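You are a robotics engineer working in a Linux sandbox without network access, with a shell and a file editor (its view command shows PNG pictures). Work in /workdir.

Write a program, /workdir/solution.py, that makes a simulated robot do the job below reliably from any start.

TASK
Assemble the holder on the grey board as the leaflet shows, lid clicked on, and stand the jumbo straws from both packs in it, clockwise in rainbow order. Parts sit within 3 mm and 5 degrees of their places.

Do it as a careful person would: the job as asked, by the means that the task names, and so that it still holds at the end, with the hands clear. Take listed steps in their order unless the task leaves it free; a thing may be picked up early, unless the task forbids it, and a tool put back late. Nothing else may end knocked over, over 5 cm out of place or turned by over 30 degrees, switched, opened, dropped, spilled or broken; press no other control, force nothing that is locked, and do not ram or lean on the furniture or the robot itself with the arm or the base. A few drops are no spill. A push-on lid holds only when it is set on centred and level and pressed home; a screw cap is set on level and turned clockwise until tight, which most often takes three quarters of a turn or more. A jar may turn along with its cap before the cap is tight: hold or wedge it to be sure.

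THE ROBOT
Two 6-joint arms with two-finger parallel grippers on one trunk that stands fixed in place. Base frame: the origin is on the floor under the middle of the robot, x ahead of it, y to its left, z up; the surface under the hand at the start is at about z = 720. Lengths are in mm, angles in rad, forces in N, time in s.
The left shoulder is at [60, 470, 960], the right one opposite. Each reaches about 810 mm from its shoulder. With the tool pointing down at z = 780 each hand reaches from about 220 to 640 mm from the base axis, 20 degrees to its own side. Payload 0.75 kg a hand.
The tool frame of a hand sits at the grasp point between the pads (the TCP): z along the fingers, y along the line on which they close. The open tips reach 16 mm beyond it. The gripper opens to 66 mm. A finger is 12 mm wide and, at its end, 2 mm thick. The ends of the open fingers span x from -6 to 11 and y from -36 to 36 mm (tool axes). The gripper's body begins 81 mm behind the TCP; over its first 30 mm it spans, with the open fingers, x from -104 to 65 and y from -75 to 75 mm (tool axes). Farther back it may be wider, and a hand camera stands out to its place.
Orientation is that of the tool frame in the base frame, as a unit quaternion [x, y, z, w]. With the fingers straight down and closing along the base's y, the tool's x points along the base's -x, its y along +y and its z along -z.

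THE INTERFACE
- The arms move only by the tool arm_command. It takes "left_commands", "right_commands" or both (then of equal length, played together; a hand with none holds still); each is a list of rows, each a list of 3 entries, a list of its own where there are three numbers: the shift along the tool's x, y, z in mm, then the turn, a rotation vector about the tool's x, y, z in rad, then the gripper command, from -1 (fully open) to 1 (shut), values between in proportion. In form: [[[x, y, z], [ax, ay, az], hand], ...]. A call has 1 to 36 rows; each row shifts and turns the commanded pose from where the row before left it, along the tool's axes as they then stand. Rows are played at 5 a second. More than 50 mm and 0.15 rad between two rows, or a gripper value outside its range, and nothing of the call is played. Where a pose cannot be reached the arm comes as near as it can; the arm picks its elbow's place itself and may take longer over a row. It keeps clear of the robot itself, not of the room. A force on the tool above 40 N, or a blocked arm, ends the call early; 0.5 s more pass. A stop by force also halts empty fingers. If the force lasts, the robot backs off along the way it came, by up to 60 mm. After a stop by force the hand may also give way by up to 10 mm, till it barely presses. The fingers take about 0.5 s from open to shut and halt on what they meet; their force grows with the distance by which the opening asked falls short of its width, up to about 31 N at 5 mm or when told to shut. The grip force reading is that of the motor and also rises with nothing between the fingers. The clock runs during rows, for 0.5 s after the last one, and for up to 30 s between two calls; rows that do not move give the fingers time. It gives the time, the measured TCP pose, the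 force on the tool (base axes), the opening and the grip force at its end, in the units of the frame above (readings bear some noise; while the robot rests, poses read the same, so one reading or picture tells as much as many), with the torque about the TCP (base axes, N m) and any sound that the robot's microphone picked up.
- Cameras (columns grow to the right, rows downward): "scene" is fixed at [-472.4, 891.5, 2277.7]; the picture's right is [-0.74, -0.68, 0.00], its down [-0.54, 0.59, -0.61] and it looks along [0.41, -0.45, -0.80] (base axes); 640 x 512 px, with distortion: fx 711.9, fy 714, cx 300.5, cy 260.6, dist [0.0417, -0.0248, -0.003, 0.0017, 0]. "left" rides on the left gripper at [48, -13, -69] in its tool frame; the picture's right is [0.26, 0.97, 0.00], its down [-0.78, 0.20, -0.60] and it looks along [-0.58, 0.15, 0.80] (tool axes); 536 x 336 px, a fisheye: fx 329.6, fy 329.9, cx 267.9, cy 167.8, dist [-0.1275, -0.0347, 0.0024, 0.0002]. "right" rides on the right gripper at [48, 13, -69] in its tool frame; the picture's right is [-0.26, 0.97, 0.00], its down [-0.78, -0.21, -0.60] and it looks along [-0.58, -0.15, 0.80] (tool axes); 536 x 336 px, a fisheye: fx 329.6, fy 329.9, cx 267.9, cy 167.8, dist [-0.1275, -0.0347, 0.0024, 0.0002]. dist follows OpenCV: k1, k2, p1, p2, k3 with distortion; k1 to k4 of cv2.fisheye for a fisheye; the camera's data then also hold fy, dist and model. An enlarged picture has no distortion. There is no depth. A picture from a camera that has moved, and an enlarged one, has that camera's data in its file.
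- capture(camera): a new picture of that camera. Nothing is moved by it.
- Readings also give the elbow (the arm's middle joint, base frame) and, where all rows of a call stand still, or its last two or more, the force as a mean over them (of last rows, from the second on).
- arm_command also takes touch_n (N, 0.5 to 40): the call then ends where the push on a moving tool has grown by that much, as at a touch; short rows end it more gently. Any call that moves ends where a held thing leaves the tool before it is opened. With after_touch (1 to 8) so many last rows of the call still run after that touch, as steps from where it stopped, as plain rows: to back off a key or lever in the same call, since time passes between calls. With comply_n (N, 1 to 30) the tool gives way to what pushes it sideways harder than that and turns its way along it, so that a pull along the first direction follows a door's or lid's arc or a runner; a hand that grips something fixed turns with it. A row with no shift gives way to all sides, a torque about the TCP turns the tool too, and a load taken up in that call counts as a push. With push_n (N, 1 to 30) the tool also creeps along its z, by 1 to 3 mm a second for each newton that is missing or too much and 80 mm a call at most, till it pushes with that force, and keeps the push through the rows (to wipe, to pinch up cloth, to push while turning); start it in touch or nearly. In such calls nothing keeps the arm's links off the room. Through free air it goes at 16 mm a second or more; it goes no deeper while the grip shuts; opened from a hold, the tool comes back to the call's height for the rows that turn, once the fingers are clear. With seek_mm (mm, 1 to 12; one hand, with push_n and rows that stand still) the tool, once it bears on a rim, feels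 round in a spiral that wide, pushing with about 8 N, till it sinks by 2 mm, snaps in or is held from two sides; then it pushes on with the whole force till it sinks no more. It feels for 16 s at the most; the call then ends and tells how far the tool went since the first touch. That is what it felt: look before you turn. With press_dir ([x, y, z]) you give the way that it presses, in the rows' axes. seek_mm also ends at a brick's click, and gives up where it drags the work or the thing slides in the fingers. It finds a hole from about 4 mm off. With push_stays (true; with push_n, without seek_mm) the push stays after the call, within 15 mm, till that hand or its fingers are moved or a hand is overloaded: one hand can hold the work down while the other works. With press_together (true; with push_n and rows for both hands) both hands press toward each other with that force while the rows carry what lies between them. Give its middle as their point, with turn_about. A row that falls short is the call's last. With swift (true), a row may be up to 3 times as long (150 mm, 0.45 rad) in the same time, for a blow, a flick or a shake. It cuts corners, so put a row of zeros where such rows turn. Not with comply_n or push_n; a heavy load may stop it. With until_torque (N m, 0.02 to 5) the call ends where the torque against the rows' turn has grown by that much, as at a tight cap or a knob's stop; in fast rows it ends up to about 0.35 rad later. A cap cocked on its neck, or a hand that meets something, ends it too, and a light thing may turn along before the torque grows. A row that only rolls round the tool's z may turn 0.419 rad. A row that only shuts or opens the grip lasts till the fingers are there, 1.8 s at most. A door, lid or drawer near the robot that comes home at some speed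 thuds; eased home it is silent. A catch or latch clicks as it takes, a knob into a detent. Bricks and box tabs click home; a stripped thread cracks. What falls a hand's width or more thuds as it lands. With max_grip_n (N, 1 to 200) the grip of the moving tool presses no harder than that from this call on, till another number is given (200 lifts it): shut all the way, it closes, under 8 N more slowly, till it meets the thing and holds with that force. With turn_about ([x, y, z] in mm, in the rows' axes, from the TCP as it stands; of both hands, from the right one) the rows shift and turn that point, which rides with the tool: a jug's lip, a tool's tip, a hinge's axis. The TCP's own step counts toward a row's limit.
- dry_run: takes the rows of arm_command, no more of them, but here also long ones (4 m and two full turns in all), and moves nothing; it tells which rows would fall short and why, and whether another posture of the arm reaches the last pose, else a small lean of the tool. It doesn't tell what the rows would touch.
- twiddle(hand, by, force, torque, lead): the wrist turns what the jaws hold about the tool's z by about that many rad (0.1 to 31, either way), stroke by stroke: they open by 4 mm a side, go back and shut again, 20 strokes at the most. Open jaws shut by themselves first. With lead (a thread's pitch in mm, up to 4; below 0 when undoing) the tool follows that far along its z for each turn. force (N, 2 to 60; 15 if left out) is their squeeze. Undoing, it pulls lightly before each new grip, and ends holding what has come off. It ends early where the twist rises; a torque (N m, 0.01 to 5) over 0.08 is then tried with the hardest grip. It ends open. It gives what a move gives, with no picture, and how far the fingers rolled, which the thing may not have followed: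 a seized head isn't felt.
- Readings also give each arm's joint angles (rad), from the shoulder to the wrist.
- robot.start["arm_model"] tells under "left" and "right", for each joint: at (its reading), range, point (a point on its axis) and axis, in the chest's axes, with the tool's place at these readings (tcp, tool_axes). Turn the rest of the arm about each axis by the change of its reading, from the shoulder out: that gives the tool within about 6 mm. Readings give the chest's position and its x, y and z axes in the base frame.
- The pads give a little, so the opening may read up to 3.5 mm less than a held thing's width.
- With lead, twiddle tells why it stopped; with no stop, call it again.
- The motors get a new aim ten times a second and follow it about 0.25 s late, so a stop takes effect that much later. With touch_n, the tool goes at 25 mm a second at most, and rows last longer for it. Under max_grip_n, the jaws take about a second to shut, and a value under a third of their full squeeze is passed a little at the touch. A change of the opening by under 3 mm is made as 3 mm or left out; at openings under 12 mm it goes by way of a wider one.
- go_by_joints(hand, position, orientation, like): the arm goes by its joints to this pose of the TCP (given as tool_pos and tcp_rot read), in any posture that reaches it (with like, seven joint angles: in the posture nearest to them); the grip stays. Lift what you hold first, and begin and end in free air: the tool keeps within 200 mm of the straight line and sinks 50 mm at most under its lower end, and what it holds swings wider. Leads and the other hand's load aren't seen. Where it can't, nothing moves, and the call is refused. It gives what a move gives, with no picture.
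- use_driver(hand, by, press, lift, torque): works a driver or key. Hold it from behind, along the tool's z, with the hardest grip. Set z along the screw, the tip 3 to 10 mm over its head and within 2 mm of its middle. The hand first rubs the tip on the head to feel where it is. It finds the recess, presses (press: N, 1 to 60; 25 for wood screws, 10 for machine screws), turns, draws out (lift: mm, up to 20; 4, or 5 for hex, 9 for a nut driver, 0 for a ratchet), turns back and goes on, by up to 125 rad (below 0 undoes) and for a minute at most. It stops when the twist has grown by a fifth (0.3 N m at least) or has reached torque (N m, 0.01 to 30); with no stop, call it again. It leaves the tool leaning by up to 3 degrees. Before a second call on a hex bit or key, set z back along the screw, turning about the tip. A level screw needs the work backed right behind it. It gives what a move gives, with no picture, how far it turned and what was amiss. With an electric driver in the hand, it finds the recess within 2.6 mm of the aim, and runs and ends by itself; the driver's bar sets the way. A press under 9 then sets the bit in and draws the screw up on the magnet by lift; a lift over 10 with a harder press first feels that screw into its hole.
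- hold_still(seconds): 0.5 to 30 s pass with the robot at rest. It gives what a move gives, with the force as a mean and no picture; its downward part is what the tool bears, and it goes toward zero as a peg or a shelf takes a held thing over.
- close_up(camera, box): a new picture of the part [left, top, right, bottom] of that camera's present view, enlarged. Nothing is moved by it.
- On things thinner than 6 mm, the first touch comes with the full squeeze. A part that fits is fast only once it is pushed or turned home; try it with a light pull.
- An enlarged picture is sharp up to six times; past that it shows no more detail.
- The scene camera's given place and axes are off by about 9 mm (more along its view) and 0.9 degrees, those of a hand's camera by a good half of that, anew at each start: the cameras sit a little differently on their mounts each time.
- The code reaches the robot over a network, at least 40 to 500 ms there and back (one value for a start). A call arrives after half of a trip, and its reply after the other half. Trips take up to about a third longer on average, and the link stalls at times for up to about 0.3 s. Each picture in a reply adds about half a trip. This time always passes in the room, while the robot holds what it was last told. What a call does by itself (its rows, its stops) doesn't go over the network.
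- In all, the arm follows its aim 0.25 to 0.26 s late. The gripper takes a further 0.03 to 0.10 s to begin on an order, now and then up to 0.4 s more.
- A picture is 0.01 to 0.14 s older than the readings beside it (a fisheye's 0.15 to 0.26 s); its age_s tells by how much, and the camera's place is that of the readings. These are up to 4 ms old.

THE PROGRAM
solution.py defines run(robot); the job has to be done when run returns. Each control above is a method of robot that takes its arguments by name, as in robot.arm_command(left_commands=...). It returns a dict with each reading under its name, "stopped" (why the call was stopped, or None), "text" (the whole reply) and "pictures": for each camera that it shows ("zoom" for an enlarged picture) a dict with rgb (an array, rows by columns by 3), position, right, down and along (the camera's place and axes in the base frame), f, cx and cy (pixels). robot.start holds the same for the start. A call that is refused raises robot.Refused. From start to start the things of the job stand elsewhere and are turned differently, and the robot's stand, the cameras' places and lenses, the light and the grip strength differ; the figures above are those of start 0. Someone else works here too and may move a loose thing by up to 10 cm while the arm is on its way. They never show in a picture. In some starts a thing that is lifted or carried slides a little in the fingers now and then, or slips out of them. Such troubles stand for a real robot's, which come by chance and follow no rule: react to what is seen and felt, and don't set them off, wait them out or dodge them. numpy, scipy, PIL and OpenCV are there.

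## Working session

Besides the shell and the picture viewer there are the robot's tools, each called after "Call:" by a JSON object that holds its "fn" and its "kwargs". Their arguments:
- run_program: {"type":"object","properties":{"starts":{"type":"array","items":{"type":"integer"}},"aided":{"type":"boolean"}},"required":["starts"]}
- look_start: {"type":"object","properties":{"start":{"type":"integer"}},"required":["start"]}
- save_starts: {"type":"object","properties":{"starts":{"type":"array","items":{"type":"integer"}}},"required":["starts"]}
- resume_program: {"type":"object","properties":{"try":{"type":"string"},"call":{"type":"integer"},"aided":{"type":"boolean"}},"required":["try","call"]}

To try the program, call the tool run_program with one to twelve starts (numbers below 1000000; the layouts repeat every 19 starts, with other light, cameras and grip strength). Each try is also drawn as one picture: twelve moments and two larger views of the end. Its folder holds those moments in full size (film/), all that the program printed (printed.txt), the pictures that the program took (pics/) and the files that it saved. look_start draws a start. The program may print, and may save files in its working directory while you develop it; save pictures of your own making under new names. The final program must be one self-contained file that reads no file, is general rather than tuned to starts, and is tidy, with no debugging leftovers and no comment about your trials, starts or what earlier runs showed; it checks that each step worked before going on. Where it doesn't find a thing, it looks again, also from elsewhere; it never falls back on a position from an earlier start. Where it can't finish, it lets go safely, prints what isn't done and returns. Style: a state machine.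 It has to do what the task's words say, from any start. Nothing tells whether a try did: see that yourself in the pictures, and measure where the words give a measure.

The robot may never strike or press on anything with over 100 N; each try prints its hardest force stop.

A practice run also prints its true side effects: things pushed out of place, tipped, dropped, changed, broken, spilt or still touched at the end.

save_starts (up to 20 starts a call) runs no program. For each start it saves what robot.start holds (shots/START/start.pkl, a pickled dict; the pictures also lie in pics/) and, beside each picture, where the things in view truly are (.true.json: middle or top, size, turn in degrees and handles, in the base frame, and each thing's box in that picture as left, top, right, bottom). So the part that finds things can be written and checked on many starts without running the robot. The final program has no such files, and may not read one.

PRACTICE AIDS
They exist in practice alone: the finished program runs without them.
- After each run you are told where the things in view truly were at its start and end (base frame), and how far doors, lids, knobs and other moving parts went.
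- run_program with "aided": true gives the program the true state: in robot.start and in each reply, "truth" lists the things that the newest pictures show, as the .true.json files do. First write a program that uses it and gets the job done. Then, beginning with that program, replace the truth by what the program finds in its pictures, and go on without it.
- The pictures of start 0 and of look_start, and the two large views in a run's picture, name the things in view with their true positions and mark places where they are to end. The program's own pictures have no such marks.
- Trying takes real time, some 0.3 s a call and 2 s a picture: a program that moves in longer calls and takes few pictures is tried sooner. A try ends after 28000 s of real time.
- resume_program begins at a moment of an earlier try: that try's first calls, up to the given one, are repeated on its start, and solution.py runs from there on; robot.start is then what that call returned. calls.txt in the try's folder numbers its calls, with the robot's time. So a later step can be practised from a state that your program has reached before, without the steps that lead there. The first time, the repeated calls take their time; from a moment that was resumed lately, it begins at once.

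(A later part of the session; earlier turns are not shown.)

```bash
cd /workdir && cat exp/fitlid0.py && cat exp/kin.py && cat mont.py
```

```text
import numpy as np, cv2, pickle, sys
from scipy.ndimage import map_coordinates
from scipy.optimize import least_squares
exec(open('exp/base.py').read())
def camR(pic):
    M=np.array([pic['right'],pic['down'],pic['along']]).T
    u,s,v=np.linalg.svd(M); return u@v
def pj(pic,X): return X[...,:2]/X[...,2:]*pic['f']+[pic['cx'],pic['cy']]
D0=dict(Rh=36.,ri=6.75,zi=-1.2,Ro=53.5,zo=-2.,Rs=14.,Rv=11.8,zs=16.)
def model(D,cam):
    "points (N,3), outward normals(N,3), group"
    P=[];N=[];G=[]
    a=np.radians(np.arange(0,360,20.))
    for k in range(12):
        c=D['Rh']*np.array([np.cos(k*np.pi/6),np.sin(k*np.pi/6),0])
        n=np.c_[np.cos(a),np.sin(a),0*a]
        P.append(c+n*D['ri']+[0,0,D['zi']]);N.append(n);G+=[0]*len(a)
    a=np.radians(np.arange(0,360,4.)); n=np.c_[np.cos(a),np.sin(a),0*a]
    P.append(n*D['Ro']+[0,0,D['zo']]);N.append(n);G+=[1]*len(a)
    a=np.arange(25)*np.pi/12; r=np.where(np.arange(25)%2==0,D['Rs'],D['Rv'])
    V=np.c_[r*np.cos(a),r*np.sin(a),0*a+D['zs']]
    for t in (0.3,0.7):
        P.append(V[:-1]*(1-t)+V[1:]*t); e=V[1:]-V[:-1]; n=np.c_[e[:,1],-e[:,0],0*e[:,0]]; N.append(n/np.linalg.norm(n,axis=1)[:,None]); G+=[2]*24
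    return np.vstack(P),np.vstack(N),np.array(G)
def visible(P,N,G,cam):
    v=cam-P; v/=np.linalg.norm(v,axis=1)[:,None]; s=(v*N).sum(1)
    ok=np.where(G==0,s<0.8*v[:,2],s<0)
    for z in (8,12,16):
        Q=P+v*((z-P[:,2])/v[:,2])[:,None]
        ok&=(G==2)|(np.hypot(Q[:,0],Q[:,1])>16)
    return ok
def edges(pic,ch,R,t,D,rng):
    cam=-R.T@t
    P,N,G=model(D,cam); ok=visible(P,N,G,cam)
    T=np.cross([0,0,1.],N)
    u=pj(pic,P@R.T+t); tu=pj(pic,(P+0.1*T)@R.T+t)-u; n=np.c_[-tu[:,1],tu[:,0]]; n/=np.linalg.norm(n,axis=1)[:,None]
    n*=np.sign(((pj(pic,(P+0.1*N)@R.T+t)-u)*n).sum(1))[:,None]
    s=np.arange(-rng-1,rng+1.01,0.5); S=u[:,None]+n[:,None]*s[:,None]
    prof=np.zeros(S.shape[:2])
    for g in range(3): prof[G==g]=map_coordinates(ch[g],[S[G==g,:,1],S[G==g,:,0]],order=1,mode='nearest')
    gr=prof[:,2:]-prof[:,:-2]; s=s[1:-1]
    k=np.clip(gr.argmax(1),1,len(s)-2); i=np.arange(len(k)); a,b,c=gr[i,k-1],gr[i,k],gr[i,k+1]
    off=s[k]+0.5*np.clip((a-c)/(2*(a-2*b+c)-1e-9),-1,1)
    ok&=(b>1.5)&(u>2).all(1)&(u<533).all(1)
    return np.where(ok)[0],(u+n*off[:,None])[ok],n[ok]
def fit(pic,lid,yaw,D):
    im=cv2.GaussianBlur(pic['rgb'].astype(np.float32),(0,0),1.0); r,g,b=im.transpose(2,0,1)
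    gn=g-0.5*(r+b); ch=[gn,-gn,-b]
    Rc=camR(pic); R=Rc.T@rv([0,0,yaw]); t=Rc.T@(lid-pic['position'])
    ye=((np.minimum(r,g)-b>50)&(r>g*0.95)).astype(np.uint8); n,l,st,ce=cv2.connectedComponentsWithStats(ye)
    u0=pj(pic,R@[0,0,18]+t); k=min([k for k in range(1,n) if st[k,4]>150],key=lambda k:np.linalg.norm(ce[k]-u0))
    t=t+np.r_[(ce[k]-u0)*t[2]/pic['f'],0]
    for rng in (12,10,8,6,4,3,2,2):
        idx,e,n=edges(pic,ch,R,t,D,rng); P=model(D,None)[0][idx]
        f=lambda x:((pj(pic,P@(rv(x[:3])@R).T+t+x[3:])-e)*n).sum(1)
        o=least_squares(f,np.zeros(6),loss='cauchy',f_scale=rng/4); R=rv(o.x[:3])@R; t=t+o.x[3:]
    return R,t,idx,e,n,np.median(abs(o.fun))
if __name__=='__main__':
    runs=[('runs/007_start5',[430,172,747.],-94),('runs/007_start0',[325,193,747.],-88)]
    D=dict(D0); keys=[k for k in D if k not in('Ro','zi')]
    for it in range(3):
        fs=[]
        for run,lid,yaw in runs:
            L=[l for l in pickle.load(open(run+'/log.pkl','rb'))['log'] if l['tag']=='lid']
            for l in L: fs.append((run,l,np.array(lid),np.radians(yaw))+fit(l['pic'],np.array(lid),np.radians(yaw),D))
        def f(x):
            DD=dict(D); DD.update(zip(keys,x[:len(keys)])); P=model(DD,None)[0]; out=[]
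            for j,(run,l,lid,yaw,R,t,idx,e,n,_) in enumerate(fs):
                y=x[len(keys)+6*j:][:6]
                out.append(((pj(l['pic'],P[idx]@(rv(y[:3])@R).T+t+y[3:])-e)*n).sum(1))
            return np.concatenate(out)
        o=least_squares(f,np.r_[[D[k] for k in keys],np.zeros(6*len(fs))],loss='cauchy',f_scale=0.5,max_nfev=8,x_scale='jac')
        D.update(zip(keys,o.x)); print({k:round(float(v),2) for k,v in D.items()},np.median(abs(o.fun)))
    out=[]
    for run,l,lid,yaw,R,t,idx,e,n,res in fs:
        Rw=rv([0,0,yaw])@R.T; pw=lid-Rw@t; Rc=camR(l['pic'])
        dR=Rw@Rc.T; tcp=pw+dR@(l['p']-l['pic']['position'])
        print(run[-1],len(idx),round(res,2),'dpos',tcp-l['p'],'drot',np.degrees(lg(dR)),'tool',np.degrees(l['R'].T@lg(dR)))
        out.append(dict(run=run,q=l['q'],p=l['p'],R=l['R'],Rw=Rw,pw=pw,Rc=Rc,pc=l['pic']['position'],cp=l['cp'],cR=l['cR']))
    pickle.dump(out,open('exp/poses.pkl','wb'))
import numpy as np, pickle
from scipy.optimize import least_squares
exec(open('exp/base.py').read())
def chain(am,side):
    m=am[side]; keep=[0,1,3,4,5,6]
    return dict(at=np.array(m['at'])[keep],pt=np.array(m['point'])[keep]+[0,0,960],ax=np.array(m['axis'])[keep],tcp=np.array(m['tcp'])+[0,0,960],R=np.array(m['tool_axes']).T)
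def fk(c,q):
    R=np.eye(3);t=np.zeros(3);A=[];P=[]
    for k in range(6):
        a=c['ax'][k]/np.linalg.norm(c['ax'][k]); A.append(R@a);P.append(R@c['pt'][k]+t)
        Q=rv(a*(q[k]-c['at'][k])); t=t+R@(c['pt'][k]-Q@c['pt'][k]); R=R@Q
    return R@c['tcp']+t,R@c['R'],np.array(A),np.array(P)
def ik(c,p,R,q):
    q=np.array(q,float)
    for i in range(6):
        p1,R1,A,P=fk(c,q); J=np.vstack([np.cross(A,p1-P).T,A.T]); q=q+np.linalg.solve(J,np.r_[p-p1,lg(R@R1.T)])
    return q
if __name__=='__main__':
    D=pickle.load(open('exp/poses.pkl','rb'))
    for run in ('runs/007_start5','runs/007_start0'):
        s=pickle.load(open(run+'/log.pkl','rb'))['start']; c=chain(s['arm_model'],'left')
        p,R,A,P=fk(c,np.zeros(6)); print(p,R,A,P,sep='\n') if run[-1]=='5' else 0
        d=[x for x in D if x['run']==run]
        for x in d:
            x['q6']=np.delete(x['q'],2); x['qi']=ik(c,x['p'],x['R'],x['q6']); x['qc']=ik(c,x['cp'],x['cR'],x['q6'])
        print('ik-q',np.array([x['qi']-x['q6'] for x in d]).std(0)*1000,np.array([x['qi']-x['q6'] for x in d]).mean(0)*1000)
        if run[-1]=='5': print('lag mrad\n',np.array([x['qc']-x['qi'] for x in d]).T*1000)
        for mode in range(4):
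            def f(z,raw=False):
                out=[]
                for x in d:
                    p,R,A,P=fk(c,x['qi'])
                    pts=np.array([(P[1]+P[2])/2,P[3],P[4]+0.4*(p-P[4])]); ms=[0.9,0.9,1.1]; first=[1,2,4]
                    tau=np.array([sum(m*9.81*np.cross(pt-P[k],[0,0,-1])@A[k]/1000 for pt,m,fi in zip(pts,ms,(1,3,5)) if fi>=k) for k in range(6)])
                    dq=z[:6]/1000
                    if mode>=1: dq=dq+z[15:21]/1000*tau
                    if mode>=2: dq=dq+z[21:27]/1000*np.tanh((x['qc']-x['qi'])/0.003)
                    if mode>=3: dq=dq+z[27:33]/1000*(x['qi']-d[0]['qi'])
                    p2,R2,_,_=fk(c,x['qi']+dq)
                    pc=p2+R2@(x['R'].T@(x['pc']-x['p'])+z[6:9]); Rc=R2@rv(z[9:12]/1000)@x['R'].T@x['Rc']
                    lid=np.array([430,172,747.]) if run[-1]=='5' else np.array([325,193,747.])
                    Rw=rv([0,0,z[14]/1000])@x['Rw']; tl=x['Rw'].T@(lid-x['pw'])
                    out.append(np.r_[pc+Rc@tl-lid-[z[12],z[13],z[33]],lg(Rc@Rw.T)*100])
                out=np.array(out)
                if raw: return out
                return np.r_[out.ravel()/0.3,z[:6]/40,z[6:9]/4,z[9:12]/7,z[12:14]/0.3,z[14]/5,z[15:21]/10,z[21:27]/5,z[27:33]/20,z[33]/0.5]
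            o=least_squares(f,np.zeros(34)); z=o.x
            print(mode,'rms',f(z,True).std(0),'off',z[:6],'cam',z[6:9],z[9:12],'\n    comp',z[15:21],'back',z[21:27],'scale',z[27:33])
import cv2,numpy as np,glob,sys
def mont(fs,out,cols=3,size=None,label=True):
    ims=[cv2.imread(f) if isinstance(f,str) else f for f in fs]
    if size is None: size=(max(i.shape[1] for i in ims),max(i.shape[0] for i in ims))
    o=[]
    for f,i in zip(fs,ims):
        s=min(size[0]/i.shape[1],size[1]/i.shape[0])
        if abs(s-1)>1e-3: i=cv2.resize(i,(int(i.shape[1]*s),int(i.shape[0]*s)),interpolation=cv2.INTER_AREA if s<1 else cv2.INTER_CUBIC)
        c=np.zeros((size[1],size[0],3),np.uint8); c[:i.shape[0],:i.shape[1]]=i
        if label and isinstance(f,str): cv2.putText(c,f.split('/')[-1][:-4],(4,14),0,0.5,(0,255,255),1)
        o.append(c)
    while len(o)%cols: o.append(np.zeros_like(o[0]))
    cv2.imwrite(out,np.vstack([np.hstack(o[k:k+cols]) for k in range(0,len(o),cols)]))
if __name__=='__main__':
    out=sys.argv[1]; cols=int(sys.argv[2]); sz=sys.argv[3]
    size=None if sz=='-' else tuple(map(int,sz.split('x')))
    mont(sys.argv[4:],out,cols,size)
```

View /workdir/start0/pics/000_scene.png

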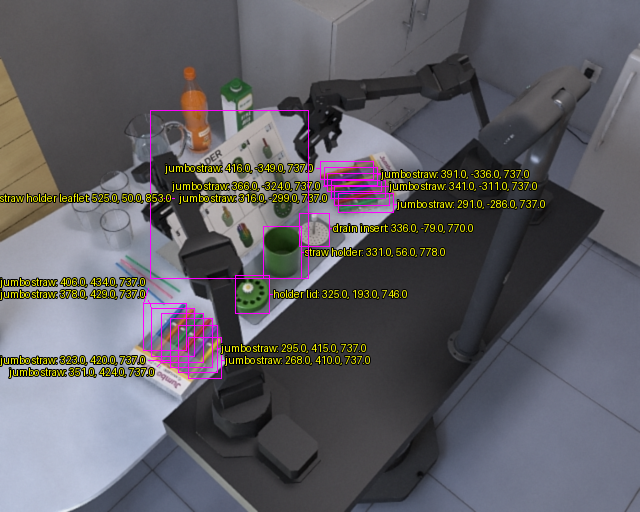

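```bash
cd /workdir && ls runs/007_start5/pics | head -80; ls runs/005_start10/pics runs/006_start5/pics runs/004_start4/pics; cat shots/0/pics/000_scene.true.json | head -c 3500
```

```text
000_left.json
000_left.png
000_right.json
000_right.png
000_scene.json
000_scene.png
003_zoom.json
003_zoom.png
006_zoom.json
006_zoom.png
008_zoom.json
008_zoom.png
012_zoom.json
012_zoom.png
014_zoom.json
014_zoom.png
016_zoom.json
016_zoom.png
018_zoom.json
018_zoom.png
021_zoom.json
021_zoom.png
023_zoom.json
023_zoom.png
025_zoom.json
025_zoom.png
028_zoom.json
028_zoom.png
030_zoom.json
030_zoom.png
032_zoom.json
032_zoom.png
035_zoom.json
035_zoom.png
037_zoom.json
037_zoom.png
040_zoom.json
040_zoom.png
042_zoom.json
042_zoom.png
044_zoom.json
044_zoom.png
047_zoom.json
047_zoom.png
049_zoom.json
049_zoom.png
051_zoom.json
051_zoom.png
054_zoom.json
054_zoom.png
056_zoom.json
056_zoom.png
runs/004_start4/pics:
000_left.json
000_left.png
000_right.json
000_right.png
000_scene.json
000_scene.png
001_zoom.json
001_zoom.png
002_zoom.json
002_zoom.png
003_zoom.json
003_zoom.png
004_zoom.json
004_zoom.png
005_zoom.json
005_zoom.png
006_zoom.json
006_zoom.png
007_zoom.json
007_zoom.png
008_zoom.json
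008_zoom.png

runs/005_start10/pics:
000_left.json
000_left.png
000_right.json
000_right.png
000_scene.json
000_scene.png

runs/006_start5/pics:
000_left.json
000_left.png
000_right.json
000_right.png
000_scene.json
000_scene.png
004_right.json
004_right.png
006_zoom.json
006_zoom.png
007_right.json
007_right.png
009_zoom.json
009_zoom.png
010_right.json
010_right.png
012_zoom.json
012_zoom.png
013_right.json
013_right.png
016_zoom.json
016_zoom.png
018_zoom.json
018_zoom.png
020_zoom.json
020_zoom.png
022_zoom.json
022_zoom.png
023_right.json
023_right.png
026_zoom.json
026_zoom.png
{"time_s": 0.0, "things": [{"name": "straw holder", "centre": [331.0, 56.0, 778.0], "size": [100.0, 100.0, 105.0], "yaw": -88.0, "tilt": 0, "foot_top_z": [726.0, 831.0], "box": [263, 226, 301, 278]}, {"name": "drain insert", "centre": [336.0, -79.0, 770.0], "size": [85.0, 85.0, 88.0], "yaw": -88.0, "tilt": 0, "foot_top_z": [726.0, 814.0], "box": [299, 213, 329, 246]}, {"name": "jumbo straw", "centre": [268.0, 410.0, 737.0], "size": [12.0, 12.0, 210.0], "yaw": 100.0, "tilt": 90, "foot_top_z": [731.0, 743.0], "box": [188, 337, 221, 378]}, {"name": "jumbo straw", "centre": [295.0, 415.0, 737.0], "size": [12.0, 12.0, 210.0], "yaw": 100.0, "tilt": 90, "foot_top_z": [731.0, 743.0], "box": [178, 325, 217, 372]}, {"name": "jumbo straw", "centre": [323.0, 420.0, 737.0], "size": [12.0, 12.0, 210.0], "yaw": 100.0, "tilt": 90, "foot_top_z": [731.0, 743.0], "box": [170, 318, 212, 367]}, {"name": "jumbo straw", "centre": [351.0, 424.0, 737.0], "size": [12.0, 12.0, 210.0], "yaw": 100.0, "tilt": 90, "foot_top_z": [731.0, 743.0], "box": [161, 313, 203, 362]}, {"name": "jumbo straw", "centre": [378.0, 429.0, 737.0], "size": [12.0, 12.0, 210.0], "yaw": 100.0, "tilt": 90, "foot_top_z": [731.0, 743.0], "box": [151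, 308, 194, 356]}, {"name": "jumbo straw", "centre": [406.0, 434.0, 737.0], "size": [12.0, 12.0, 210.0], "yaw": 100.0, "tilt": 90, "foot_top_z": [731.0, 743.0], "box": [143, 303, 186, 350]}, {"name": "jumbo straw", "centre": [291.0, -286.0, 737.0], "size": [12.0, 12.0, 210.0], "yaw": -117.0, "tilt": 90, "foot_top_z": [731.0, 743.0], "box": [338, 193, 393, 212]}, {"name": "jumbo straw", "centre": [316.0, -299.0, 737.0], "size": [12.0, 12.0, 210.0], "yaw": -117.0, "tilt": 90, "foot_top_z": [731.0, 743.0], "box": [334, 186, 389, 205]}, {"name": "jumbo straw", "centre": [341.0, -311.0, 737.0], "size": [12.0, 12.0, 210.0], "yaw": -117.0, "tilt": 90, "foot_top_z": [731.0, 743.0], "box": [331, 180, 385, 198]}, {"name": "jumbo straw", "centre": [366.0, -324.0, 737.0], "size": [12.0, 12.0, 210.0], "yaw": -117.0, "tilt": 90, "foot_top_z": [731.0, 743.0], "box": [327, 173, 381, 191]}, {"name": "jumbo straw", "centre": [391.0, -336.0, 737.0], "size": [12.0, 12.0, 210.0], "yaw": -117.0, "tilt": 90, "foot_top_z": [731.0, 743.0], "box": [324, 167, 377, 185]}, {"name": "jumbo straw", "centre": [416.0, -349.0, 737.0], "size": [12.0, 12.0, 210.0], "yaw": -117.0, "tilt": 90, "foot_top_z": [731.0, 743.0], "box": [320, 161, 373, 179]}, {"name": "holder lid", "centre": [325.0, 193.0, 746.0], "size": [107.0, 107.0, 40.0], "yaw": -88.0, "tilt": 0, "foot_top_z": [726.0, 766.0], "box": [235, 275, 269, 313]}, {"name": "straw holder leaflet", "centre": [525.0, 50.0, 853.0], "size": [420.0, 193.0, 265.0], "yaw": -90.0, "tilt": 0, "foot_top_z": [720.0, 985.0], "box": [150, 110, 308, 278]}]}
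```

```bash
cd /workdir && python3 mont.py v/m.png 4 400x400 runs/006_start5/pics/0{04,07,10,13,23}_right.png runs/006_start5/pics/0*_zoom.png && python3 mont.py v/m2.png 4 400x320 runs/004_start4/pics/00[1-8]_zoom.png
```

```text
(no output)
```

View /workdir/v/m.png

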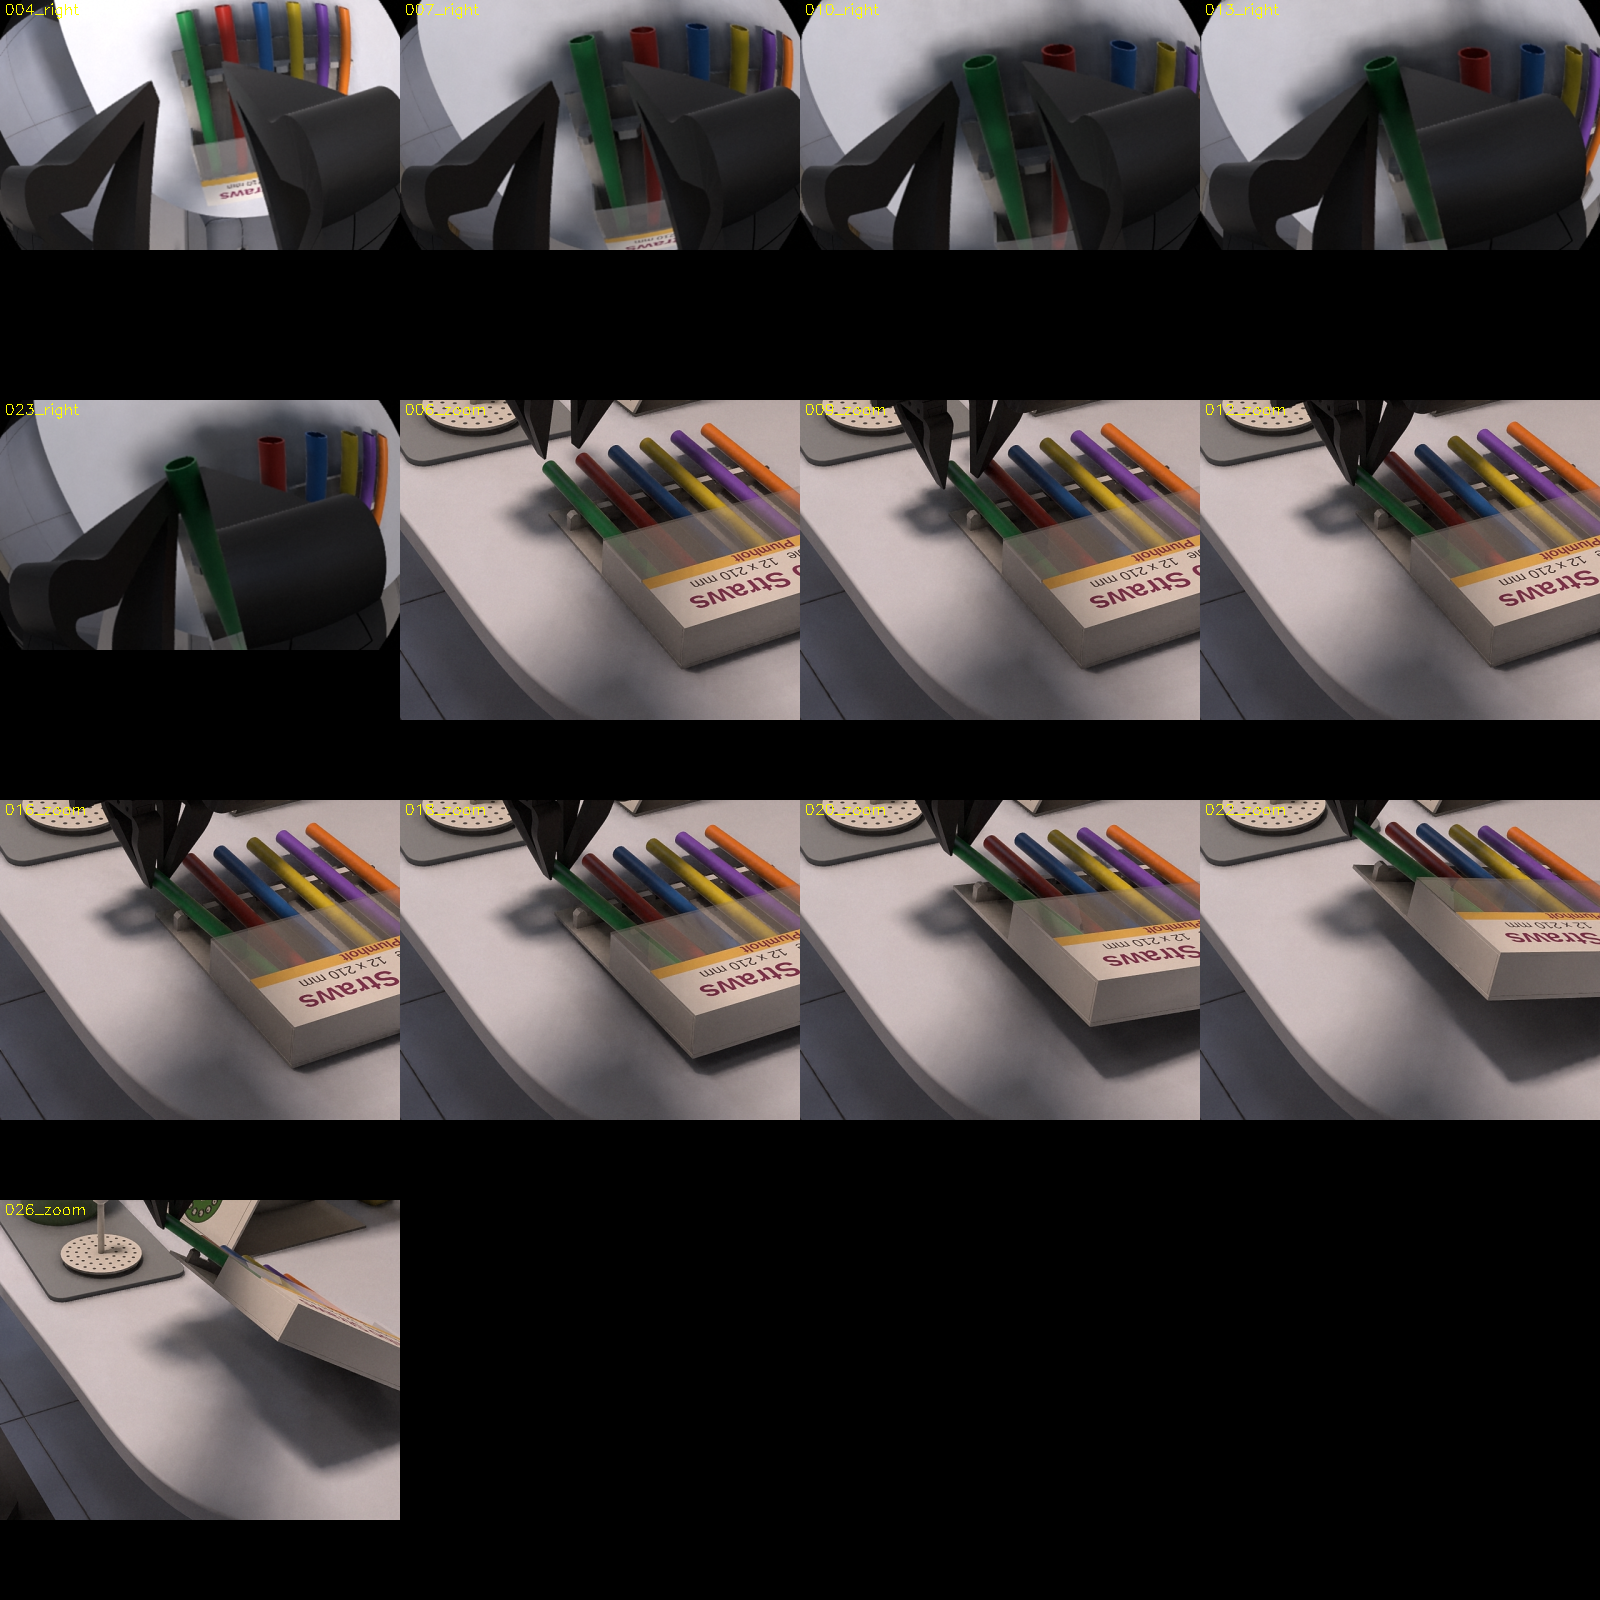

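View /workdir/v/m2.png

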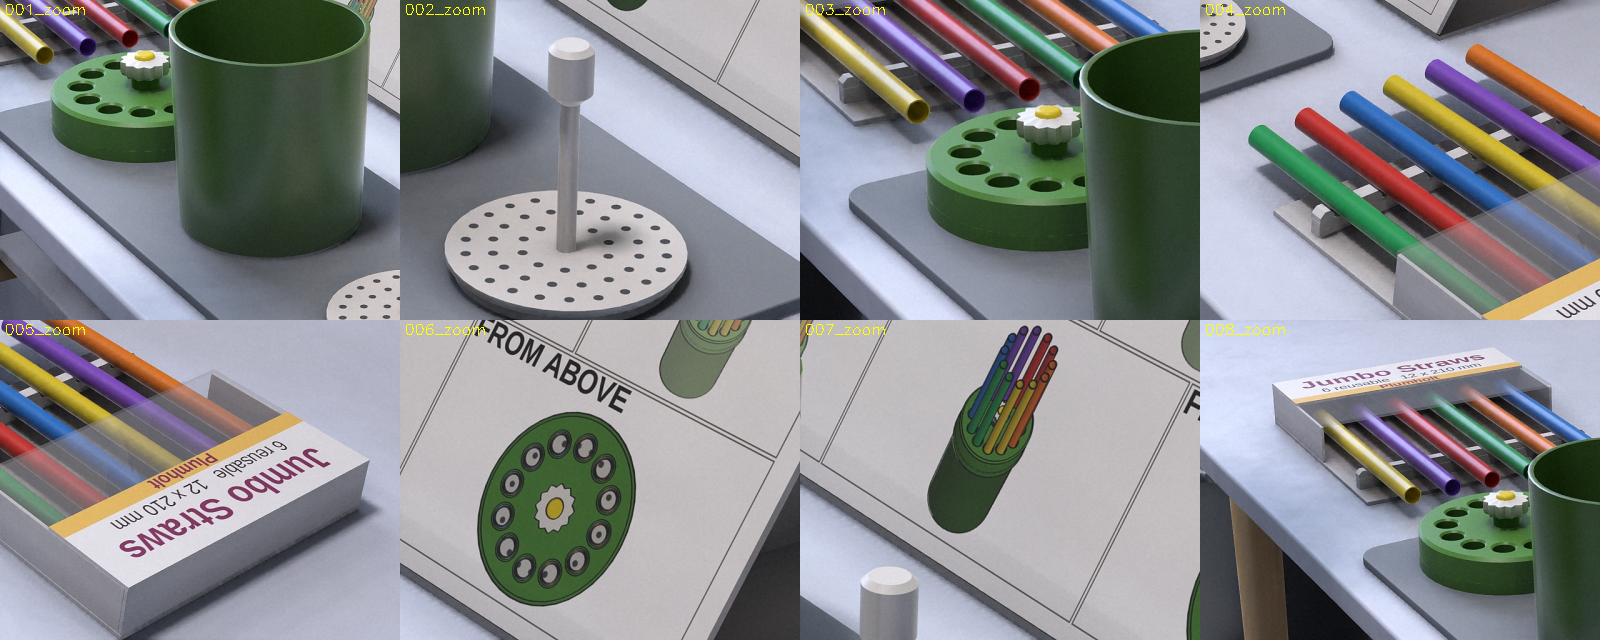

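```bash
cd /workdir && cat > exp/lay.py <<'E'
import json,glob,numpy as np
def things(s):
    T={}
    for f in glob.glob(f'shots/{s}/pics/*.true.json'):
        for t in json.load(open(f))['things']: T[(t['name'],tuple(t['centre']))]=t
    return list(T.values())
if __name__=='__main__':
  for s in range(19):
    T=things(s); g=lambda n:[t for t in T if t['name']==n]
    cup=np.array(g('straw holder')[0]['centre']) if g('straw holder') else None
    lf=g('straw holder leaflet'); lf=np.array(lf[0]['centre']) if lf else None
    out=f'{s:2d} cup {cup[:2]} front {lf[0]-96:.0f} y {lf[1]-210:.0f}..{lf[1]+210:.0f} '
    for sg in (1,-1):
        S=sorted([t for t in g('jumbo straw') if sg*(t['centre'][1]-cup[1])>0],key=lambda t:t['centre'][0])
        if not S: out+=' | none'; continue
        t=S[-1]; a=np.radians(t['yaw']); d=np.array([np.cos(a),np.sin(a)]); c=np.array(t['centre'][:2])
        e=c-105*d; p=c-210*d; n=np.array(S[0]['centre'][:2])-210*d
        out+=f" | n={len(S)} yaw {t['yaw']:5.0f} free dx {e[0]-lf[0]+96:4.0f} dy {sg*(e[1]-lf[1])-210:4.0f} end dx {p[0]-lf[0]+96:4.0f} dy {sg*(p[1]-lf[1])-210:4.0f} near x {n[0]:.0f}"
    print(out)
E
python3 exp/lay.py; python3 exp/kin.py | tail -18
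```

```text
 0 cup [331.  56.] front 429 y -160..260  | n=6 yaw   100 free dx   -5 dy   71 end dx   13 dy  -33 near x 304 | n=6 yaw  -117 free dx   35 dy   95 end dx   82 dy    2 near x 386
 [ -3.83  -1.45   6.55   7.84  -2.14  -0.79  -1.52  -9.35  -2.95  -5.03 -10.11  12.45  -9.16   0.91   3.78   3.04   4.05   2.5   -1.94  -7.03]]
0 rms [0.3  0.41 0.27 0.16 0.15 0.23] off [-13.45  -3.64   5.96  43.45  -6.96  46.48] cam [ 5.92 -5.16  8.54] [  1.68 -10.34  -0.97] 
    comp [0. 0. 0. 0. 0. 0.] back [0. 0. 0. 0. 0. 0.] scale [0. 0. 0. 0. 0. 0.]
1 rms [0.3  0.33 0.28 0.14 0.17 0.23] off [-13.81 -10.04   9.57  44.45  -7.23  45.37] cam [ 6.   -5.16  8.69] [  1.51 -10.5   -1.04] 
    comp [-0.    0.36 -0.11  8.79 -4.06 -0.  ] back [-0.  0.  0.  0.  0.  0.] scale [0. 0. 0. 0. 0. 0.]
2 rms [0.28 0.32 0.27 0.14 0.19 0.18] off [-13.77  -9.48   8.74  44.51  -7.64  45.02] cam [ 6.   -5.14  8.59] [  1.52 -10.28  -1.01] 
    comp [ 0.    0.32  0.13  7.8  -4.23 -0.03] back [-0.19  0.1  -0.02 -0.53  0.1  -2.1 ] scale [0. 0. 0. 0. 0. 0.]
3 rms [0.27 0.3  0.26 0.12 0.16 0.17] off [-14.17  -2.56  17.52  43.56  -7.42  46.04] cam [ 5.82 -5.23  9.38] [  1.41 -10.2   -1.06] 
    comp [ 0.   -0.59 -1.36 -4.02 -2.3  -0.01] back [-0.26  0.02 -0.28 -0.73 -0.14 -2.09] scale [ 6.35  5.95 -1.93 -5.39 -1.56  0.56]
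ik-q [0.71 0.81 0.89 1.68 0.98 1.88] [-0.06 -0.05  0.24  0.01 -0.1  -0.48]
0 rms [0.18 0.16 0.16 0.09 0.14 0.07] off [-8.98 -1.96  2.72 18.63  1.18 11.54] cam [ 6.04 -1.78  0.63] [-3.45  2.14 -0.31] 
    comp [0. 0. 0. 0. 0. 0.] back [0. 0. 0. 0. 0. 0.] scale [0. 0. 0. 0. 0. 0.]
1 rms [0.17 0.16 0.14 0.09 0.13 0.07] off [-8.95  0.23  3.18 18.65  1.33 11.91] cam [ 5.98 -1.78  0.99] [-3.6   2.29 -0.26] 
    comp [ 0.   -0.2  -0.34  0.37  1.5   0.  ] back [0. 0. 0. 0. 0. 0.] scale [0. 0. 0. 0. 0. 0.]
2 rms [0.14 0.15 0.14 0.09 0.12 0.07] off [-9.16 -0.23  3.68 18.36  1.37 10.77] cam [ 6.   -1.79  1.07] [-3.79  2.15 -0.29] 
    comp [ 0.   -0.15 -0.43  0.34  1.58  0.  ] back [-0.   -0.03  0.13  0.59  0.52 -0.85] scale [0. 0. 0. 0. 0. 0.]
3 rms [0.15 0.15 0.12 0.08 0.12 0.06] off [-9.35 -1.05 -4.93 17.56  1.67 10.77] cam [ 5.95 -1.77  1.6 ] [-3.86  2.18 -0.28] 
    comp [ 0.   -0.1   1.38 -1.36 -3.62 -0.  ] back [ 0.03 -0.02  0.13  1.18  0.45 -0.76] scale [ 2.32  3.39  3.88 -1.36 -1.1  -0.27]Traceback (most recent call last):
  File "/workdir/exp/lay.py", line 12, in <module>
    out=f'{s:2d} cup {cup[:2]} front {lf[0]-96:.0f} y {lf[1]-210:.0f}..{lf[1]+210:.0f} '
                                      ~~^^^
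TypeError: 'NoneType' object is not subscriptable
```

```bash
cd /workdir && cat > exp/lay.py <<'E'
import json,glob,numpy as np
def things(s):
    T={}
    for f in glob.glob(f'shots/{s}/pics/*.true.json'):
        for t in json.load(open(f))['things']: T[(t['name'],tuple(t['centre']))]=t
    return list(T.values())
def cup_of(T):
    g=lambda n:[t for t in T if t['name']==n]
    if g('straw holder'): return np.array(g('straw holder')[0]['centre'])
    if g('holder lid'): return np.array(g('holder lid')[0]['centre'])-[0,137,0]
    return np.array(g('drain insert')[0]['centre'])+[0,135,0]
if __name__=='__main__':
  for s in range(19):
    T=things(s); g=lambda n:[t for t in T if t['name']==n]
    cup=cup_of(T)
    lf=g('straw holder leaflet'); lf=np.array(lf[0]['centre']) if lf else cup+[210,0,0]
    out=f'{s:2d} cup {cup[:2]} front {lf[0]-96:.0f} '
    for sg in (1,-1):
        S=sorted([t for t in g('jumbo straw') if sg*(t['centre'][1]-cup[1])>0],key=lambda t:t['centre'][0])
        if not S: out+=' | none'; continue
        t=S[-1]; a=np.radians(t['yaw']); d=np.array([np.cos(a),np.sin(a)]); c=np.array(t['centre'][:2])
        e=c-105*d; p=c-210*d; n=np.array(S[0]['centre'][:2])-210*d
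        out+=f" | n={len(S)} yaw {t['yaw']:5.0f} free dx {e[0]-lf[0]+96:4.0f} dy {sg*(e[1]-lf[1])-210:4.0f} end dx {p[0]-lf[0]+96:4.0f} dy {sg*(p[1]-lf[1])-210:4.0f} near x {n[0]:.0f}"
    print(out)
E
python3 exp/lay.py
```

```text
 0 cup [331.  56.] front 429  | n=6 yaw   100 free dx   -5 dy   71 end dx   13 dy  -33 near x 304 | n=6 yaw  -117 free dx   35 dy   95 end dx   82 dy    2 near x 386
 1 cup [465.  61.] front 579  | n=6 yaw    80 free dx  -33 dy   14 end dx  -51 dy  -90 near x 390 | n=6 yaw  -100 free dx   68 dy   45 end dx   86 dy  -59 near x 527
 2 cup [479.  69.] front 593  | n=6 yaw    79 free dx  -44 dy   13 end dx  -64 dy  -90 near x 391 | n=6 yaw   -86 free dx  -65 dy   67 end dx  -73 dy  -37 near x 380
 3 cup [302.  11.] front 429  | n=6 yaw    91 free dx    7 dy   64 end dx    9 dy  -41 near x 298 | n=6 yaw  -107 free dx   46 dy   75 end dx   76 dy  -26 near x 371
 4 cup [500. -51.] front 614  | n=6 yaw    89 free dx    2 dy   21 end dx    0 dy  -84 near x 474 | n=6 yaw   -88 free dx    2 dy   40 end dx   -1 dy  -65 near x 473
 5 cup [420.  36.] front 534  | n=6 yaw    80 free dx  -57 dy   45 end dx  -75 dy  -59 near x 322 | n=6 yaw   -93 free dx   19 dy   54 end dx   25 dy  -51 near x 420
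 6 cup [315.  12.] front 429  | n=6 yaw   102 free dx   -4 dy   57 end dx   18 dy  -45 near x 310 | n=6 yaw  -108 free dx   57 dy   45 end dx   90 dy  -55 near x 386
 7 cup [470. -40.] front 584  | n=6 yaw    88 free dx  -23 dy   30 end dx  -26 dy  -75 near x 418 | n=6 yaw   -87 free dx  -32 dy   57 end dx  -38 dy  -48 near x 406
 8 cup [381.  96.] front 479  | n=6 yaw    84 free dx  -34 dy   48 end dx  -45 dy  -57 near x 295 | n=6 yaw   -88 free dx   53 dy   52 end dx   50 dy  -53 near x 389
 9 cup [322.   0.] front 429  | n=6 yaw   100 free dx    7 dy   72 end dx   25 dy  -32 near x 316 | n=6 yaw   -70 free dx  -51 dy   42 end dx  -87 dy  -56 near x 211
10 cup [297.  86.] front 429  | n=6 yaw    99 free dx    9 dy   34 end dx   26 dy  -69 near x 317 | n=6 yaw   -95 free dx   29 dy   31 end dx   38 dy  -73 near x 328
11 cup [298. -16.] front 429  | n=6 yaw   109 free dx   15 dy   42 end dx   49 dy  -58 near x 346 | n=6 yaw   -91 free dx   -2 dy   43 end dx   -0 dy  -62 near x 289
12 cup [407. -59.] front 521  | n=6 yaw   100 free dx    6 dy   41 end dx   24 dy  -63 near x 407 | n=6 yaw   -87 free dx   90 dy    8 end dx   84 dy  -97 near x 465
13 cup [509.  66.] front 623  | n=6 yaw    82 free dx  -51 dy   28 end dx  -65 dy  -76 near x 419 | n=6 yaw  -107 free dx   45 dy   73 end dx   75 dy  -28 near x 564
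14 cup [412. -51.] front 526  | n=6 yaw    92 free dx  -22 dy   62 end dx  -19 dy  -43 near x 367 | n=6 yaw   -84 free dx   54 dy   41 end dx   43 dy  -64 near x 430
15 cup [453.  34.] front 567  | n=6 yaw   102 free dx   22 dy   97 end dx   44 dy   -5 near x 474 | n=6 yaw   -73 free dx   28 dy   12 end dx   -2 dy  -89 near x 431
16 cup [300. -66.] front 429  | n=6 yaw   105 free dx   19 dy   67 end dx   46 dy  -35 near x 340 | n=6 yaw   -97 free dx  -15 dy   48 end dx   -2 dy  -56 near x 288
17 cup [464.  13.] front 578  | n=6 yaw   101 free dx   15 dy   64 end dx   35 dy  -39 near x 475 | n=6 yaw   -96 free dx   18 dy   64 end dx   29 dy  -41 near x 468
18 cup [316.  90.] front 429  | n=6 yaw    90 free dx  -44 dy   65 end dx  -44 dy  -40 near x 245 | n=6 yaw   -85 free dx   41 dy   21 end dx   32 dy  -83 near x 322
```

```bash
cd /workdir && cat exp/e4.py exp/an4.py exp/an4b.py; python3 exp/an4.py | head -70
```

```text
import pickle
np.set_printoptions(precision=2,suppress=True,linewidth=200)
def run(robot):
    rng=np.random.default_rng(1); LOG=[]
    SH={'left':np.array([60.,470,960]),'right':np.array([60.,-470,960])}
    def rd(r,s): return pose(Rotation.from_quat(r[s+'_tcp_rot']).as_matrix(),r[s+'_tool_pos'])
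    C={s:rd(robot.start,s) for s in SH}
    def go(goal,tag,still=0):
        q0={s:solve_joints(SH[s],C[s]) for s in SH}
        n=int(max(max(np.linalg.norm((goal[s]-q0[s])*[1,1,1,.5,.5,.5])/0.04,1) for s in SH))+1
        cmd={}
        for s in SH:
            rows=[]
            for T in chain(SH[s],np.linspace(q0[s],goal[s],n+1)[1:])[0]:
                x=untwist(invert(C[s])@T); rows.append([x[3:].tolist(),x[:3].tolist(),-1]); C[s]=T
            cmd[s+'_commands']=rows+[[[0,0,0],[0,0,0],-1]]*still
        for k in range(0,n+still,36):
            r=robot.arm_command(**{a:b[k:k+36] for a,b in cmd.items()})
            if r['stopped']: print(r['stopped'])
        r.pop('pictures'); LOG.append((tag,{s:goal[s].copy() for s in SH},r))
    def both(p,R):
        M=np.diag([1.,-1,1]); return {'left':solve_joints(SH['left'],pose(R,p)),'right':solve_joints(SH['right'],pose(M@R@M,M@np.array(p,float)))}
    go(both([330,330,1080],tool_axes(0,0)),'p')
    for p,R in (([330,400,900],tool_axes(0.8,0.2)),([560,440,920],tool_axes(1.4,0.2)),([400,180,1080],tool_axes(1.8,-1.3)),([500,200,1100],tool_axes(2.0,-1.3)),([480,200,1060],tool_axes(-0.6,0.4))):
        g=both(p,R); go(g,'p'); go(g,'s',2)
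        for k in range(5):
            d=rng.choice([-1,1],6)*rng.uniform(0.03,0.05,6)
            g2={s:g[s]+d for s in SH}; go({s:g[s]-d for s in SH},'m'); go(g2,'m'); 
        for k in range(12):
            g2={s:g2[s]-np.sign(d)*0.004 for s in SH}; go(g2,'small')
        go(g2,'s',4)
    pickle.dump(LOG,open('log.pkl','wb'))
import pickle,glob
exec(open('src/a_geom.py').read())
np.set_printoptions(precision=1,suppress=True,linewidth=200)
SH={'left':np.array([60.,470,960]),'right':np.array([60.,-470,960])}
for run in sorted(glob.glob('runs/009_*')):
    L=pickle.load(open(run+'/log.pkl','rb'))
    for s in SH:
        sg=np.array([-1,1,1,-1,1,-1]) if s=='left' else 1
        qc=np.array([l[1][s] for l in L]); qj=np.array([np.delete(l[2][s+'_joint angles'],2)*sg for l in L])
        q=np.array([solve_joints(SH[s],pose(Rotation.from_quat(l[2][s+'_tcp_rot']).as_matrix(),l[2][s+'_tool_pos'])) for l in L])
        el=np.array([l[2][s+'_elbow'] for l in L]); 
        print(run,s,'ik-joints mean',(q-qj).mean(0)*1000,'sd',(q-qj).std(0)*1000,'elbow',(chain(SH[s],q)[2][:,2]-el).mean(0),(chain(SH[s],q)[2][:,2]-el).std(0))
        tags=np.array([l[0] for l in L]); m=np.where(tags=='m')[0]; tau=gravity_load(q); lag=(qc-q)*1000; d=np.sign(qc[m]-qc[m-1])
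        for j in range(6):
            A=np.c_[np.ones(len(m)),tau[m,j],d[:,j],d[:,j]*abs(tau[m,j])]; ok=abs(qc[m,j]-qc[m-1,j])>0.055
            x=np.linalg.lstsq(A[ok],lag[m,j][ok],rcond=1e-3)[0]; print('   j',j+1,'const,tau,sign,sign|tau|',x,'res',(A@x-lag[m,j])[ok].std().round(2),'tau',tau[m,j].min().round(1),tau[m,j].max().round(1))
        if run.endswith('13') and s=='left':
            i=np.where(tags=='small')[0][24]; print(lag[i-1:i+13].T)
import pickle,glob
exec(open('src/a_geom.py').read())
np.set_printoptions(precision=0,suppress=True,linewidth=220)
SH={'left':np.array([60.,470,960]),'right':np.array([60.,-470,960])}
L=pickle.load(open('runs/009_start2/log.pkl','rb'))
s='left'; sg=np.array([-1,1,1,-1,1,-1]) if s=='left' else 1
qc=np.array([l[1][s] for l in L]); qj=np.array([np.delete(l[2][s+'_joint angles'],2)*sg for l in L])
for b in (0,2,3):
    i=1+25*b; print('posture',np.round(qc[i],2).tolist(),''.join(l[0][0] for l in L[i:i+25]))
    for j in range(6):
        print(' j',j+1,' '.join('^v.'[0 if d>0 else 1 if d<0 else 2]+'%-3d'%round(x*1000) for x,d in zip((qc-qj)[i:i+25,j],(qc[i:i+25,j]-qc[i-1:i+24,j]))))
print(np.diff([l[2]['time'] for l in L])[:30].round(1).tolist())
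print([l[2]['text'][-300:] for l in L if 'short' in l[2]['text']][:2])
runs/009_start13 left ik-joints mean [ 0.1 -0.4 -0.2  0.8  0.4 -1.5] sd [1.  0.9 1.1 1.5 1.4 1.6] elbow [-0.2  0.  -0.1] [0.3 0.3 0.3]
   j 1 const,tau,sign,sign|tau| [-0.5  0.   1.9  0. ] res 2.29 tau 0.0 0.0
   j 2 const,tau,sign,sign|tau| [10.1 -2.3  5.3  0.9] res 2.78 tau 3.9 9.6
   j 3 const,tau,sign,sign|tau| [ 0.2 -0.7 13.2 -1.2] res 3.83 tau 3.7 5.0
   j 4 const,tau,sign,sign|tau| [ 3.1  0.3  3.7 -1.6] res 4.84 tau -0.2 0.7
   j 5 const,tau,sign,sign|tau| [ 0.6 -6.5  4.4  4.1] res 3.85 tau -0.4 0.4
   j 6 const,tau,sign,sign|tau| [-2.9  0.   2.1  0. ] res 7.2 tau -0.0 0.0
[[ -3.3   0.1   3.1   4.1   4.9   1.1   2.8  -0.7   3.9   4.9   0.5   0.2   1.1   1.1]
 [-10.1  -6.6  -1.7   1.6   4.2   5.3   7.3   5.9   7.5   9.4   7.4   6.8   7.2   7.3]
 [-11.4  -6.6  -3.8   2.3  -0.6   0.6   2.3  -2.1  -0.8  -2.9  -0.1   1.9  -0.2  -0.2]
 [  0.2   4.2   6.6   2.7  10.    4.4   0.9   6.3   7.1   2.2   6.2   4.7   8.    5.3]
 [ -1.5   0.5   7.8   8.1   9.8  -0.2   5.9   2.4   7.5  11.8   1.3   1.6   4.    4.6]
 [ -5.1  -7.1  -7.6  -6.2 -13.7  -6.9  -4.4 -12.8  -6.7  -3.2  -9.   -5.3  -9.4  -6. ]]
runs/009_start13 right ik-joints mean [-0.1 -0.3 -0.2 -1.   0.4  1.4] sd [0.8 0.9 1.1 1.6 1.4 1.6] elbow [-0.2 -0.  -0. ] [0.3 0.3 0.3]
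   j 1 const,tau,sign,sign|tau| [3.1 0.  2.3 0. ] res 2.37 tau 0.0 0.0
   j 2 const,tau,sign,sign|tau| [ 4.7 -1.7  7.   0.7] res 2.93 tau 3.9 9.6
   j 3 const,tau,sign,sign|tau| [-3.9  0.5  8.8 -0.3] res 3.29 tau 3.6 5.0
   j 4 const,tau,sign,sign|tau| [-11.  -12.1   1.8   5.8] res 3.81 tau -0.7 0.2
   j 5 const,tau,sign,sign|tau| [-1.4  5.5  3.8  4.2] res 4.54 tau -0.4 0.4
   j 6 const,tau,sign,sign|tau| [ 4.1 -0.   2.2 -0. ] res 4.7 tau -0.0 0.0
runs/009_start2 left ik-joints mean [ 0.  -0.3 -0.3  0.8  0.5 -1.5] sd [0.8 0.9 1.1 1.4 1.4 1.5] elbow [-0.2  0.   0. ] [0.4 0.3 0.3]
   j 1 const,tau,sign,sign|tau| [-2.2  0.   1.2  0. ] res 2.52 tau 0.0 0.0
   j 2 const,tau,sign,sign|tau| [13.5 -2.9  6.   0.8] res 2.49 tau 3.9 9.7
   j 3 const,tau,sign,sign|tau| [-1.1 -0.4 13.2 -1.3] res 4.47 tau 3.7 5.0
   j 4 const,tau,sign,sign|tau| [ 6.9 -3.6  2.2  2.9] res 3.7 tau -0.2 0.7
   j 5 const,tau,sign,sign|tau| [-1.2  2.8  4.1  3.6] res 3.73 tau -0.4 0.4
   j 6 const,tau,sign,sign|tau| [-3.7  0.   2.  -0. ] res 5.26 tau -0.0 0.0
runs/009_start2 right ik-joints mean [ 0.  -0.4 -0.3 -0.9  0.4  1.4] sd [0.9 0.9 1.1 1.4 1.4 1.6] elbow [-0.1 -0.  -0. ] [0.3 0.3 0.3]
   j 1 const,tau,sign,sign|tau| [2.4 0.  1.5 0. ] res 2.8 tau 0.0 0.0
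   j 2 const,tau,sign,sign|tau| [10.7 -2.4  2.2  1.5] res 2.89 tau 3.8 9.6
   j 3 const,tau,sign,sign|tau| [-18.2   3.3   2.    1.3] res 3.64 tau 3.6 5.0
   j 4 const,tau,sign,sign|tau| [-12.1  -8.    1.6   3.2] res 3.52 tau -0.7 0.2
   j 5 const,tau,sign,sign|tau| [ -1.5   2.4   6.5 -12.2] res 4.78 tau -0.4 0.4
   j 6 const,tau,sign,sign|tau| [ 4.5  0.   1.7 -0. ] res 4.54 tau -0.0 0.0
runs/009_start4 left ik-joints mean [ 0.1 -0.2 -0.3  0.8  0.5 -1.3] sd [0.8 0.9 1.1 1.3 1.4 1.3] elbow [-0.1  0.1  0. ] [0.4 0.3 0.3]
   j 1 const,tau,sign,sign|tau| [-3.5  0.   2.1  0. ] res 3.58 tau 0.0 0.0
   j 2 const,tau,sign,sign|tau| [ 7.7 -2.2 -0.2  1.8] res 3.31 tau 3.9 9.7
   j 3 const,tau,sign,sign|tau| [12.6 -3.2 10.6 -0.9] res 5.63 tau 3.7 5.0
   j 4 const,tau,sign,sign|tau| [11.3 -6.1  2.4  2.4] res 3.78 tau -0.2 0.7
   j 5 const,tau,sign,sign|tau| [-3.4  8.1  6.6 -3.6] res 4.78 tau -0.4 0.4
   j 6 const,tau,sign,sign|tau| [-5.4 -0.   3.3  0. ] res 5.63 tau -0.0 0.0
runs/009_start4 right ik-joints mean [-0.2 -0.3 -0.1 -0.8  0.4  1.1] sd [1.  0.9 1.  1.3 1.4 1.5] elbow [-0.1 -0.1 -0. ] [0.3 0.3 0.3]
   j 1 const,tau,sign,sign|tau| [3.  0.  1.6 0. ] res 3.33 tau 0.0 0.0
   j 2 const,tau,sign,sign|tau| [ 3.5 -2.   4.2  1.2] res 4.02 tau 3.9 9.6
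   j 3 const,tau,sign,sign|tau| [ 0.9 -0.9  8.9 -0.1] res 4.53 tau 3.6 5.0
   j 4 const,tau,sign,sign|tau| [-15.2  -9.2   3.6   2.9] res 4.45 tau -0.7 0.2
   j 5 const,tau,sign,sign|tau| [-0.6 11.6  4.5 -1.9] res 5.82 tau -0.4 0.4
   j 6 const,tau,sign,sign|tau| [7.8 0.  3.  0. ] res 5.8 tau -0.0 0.0
```

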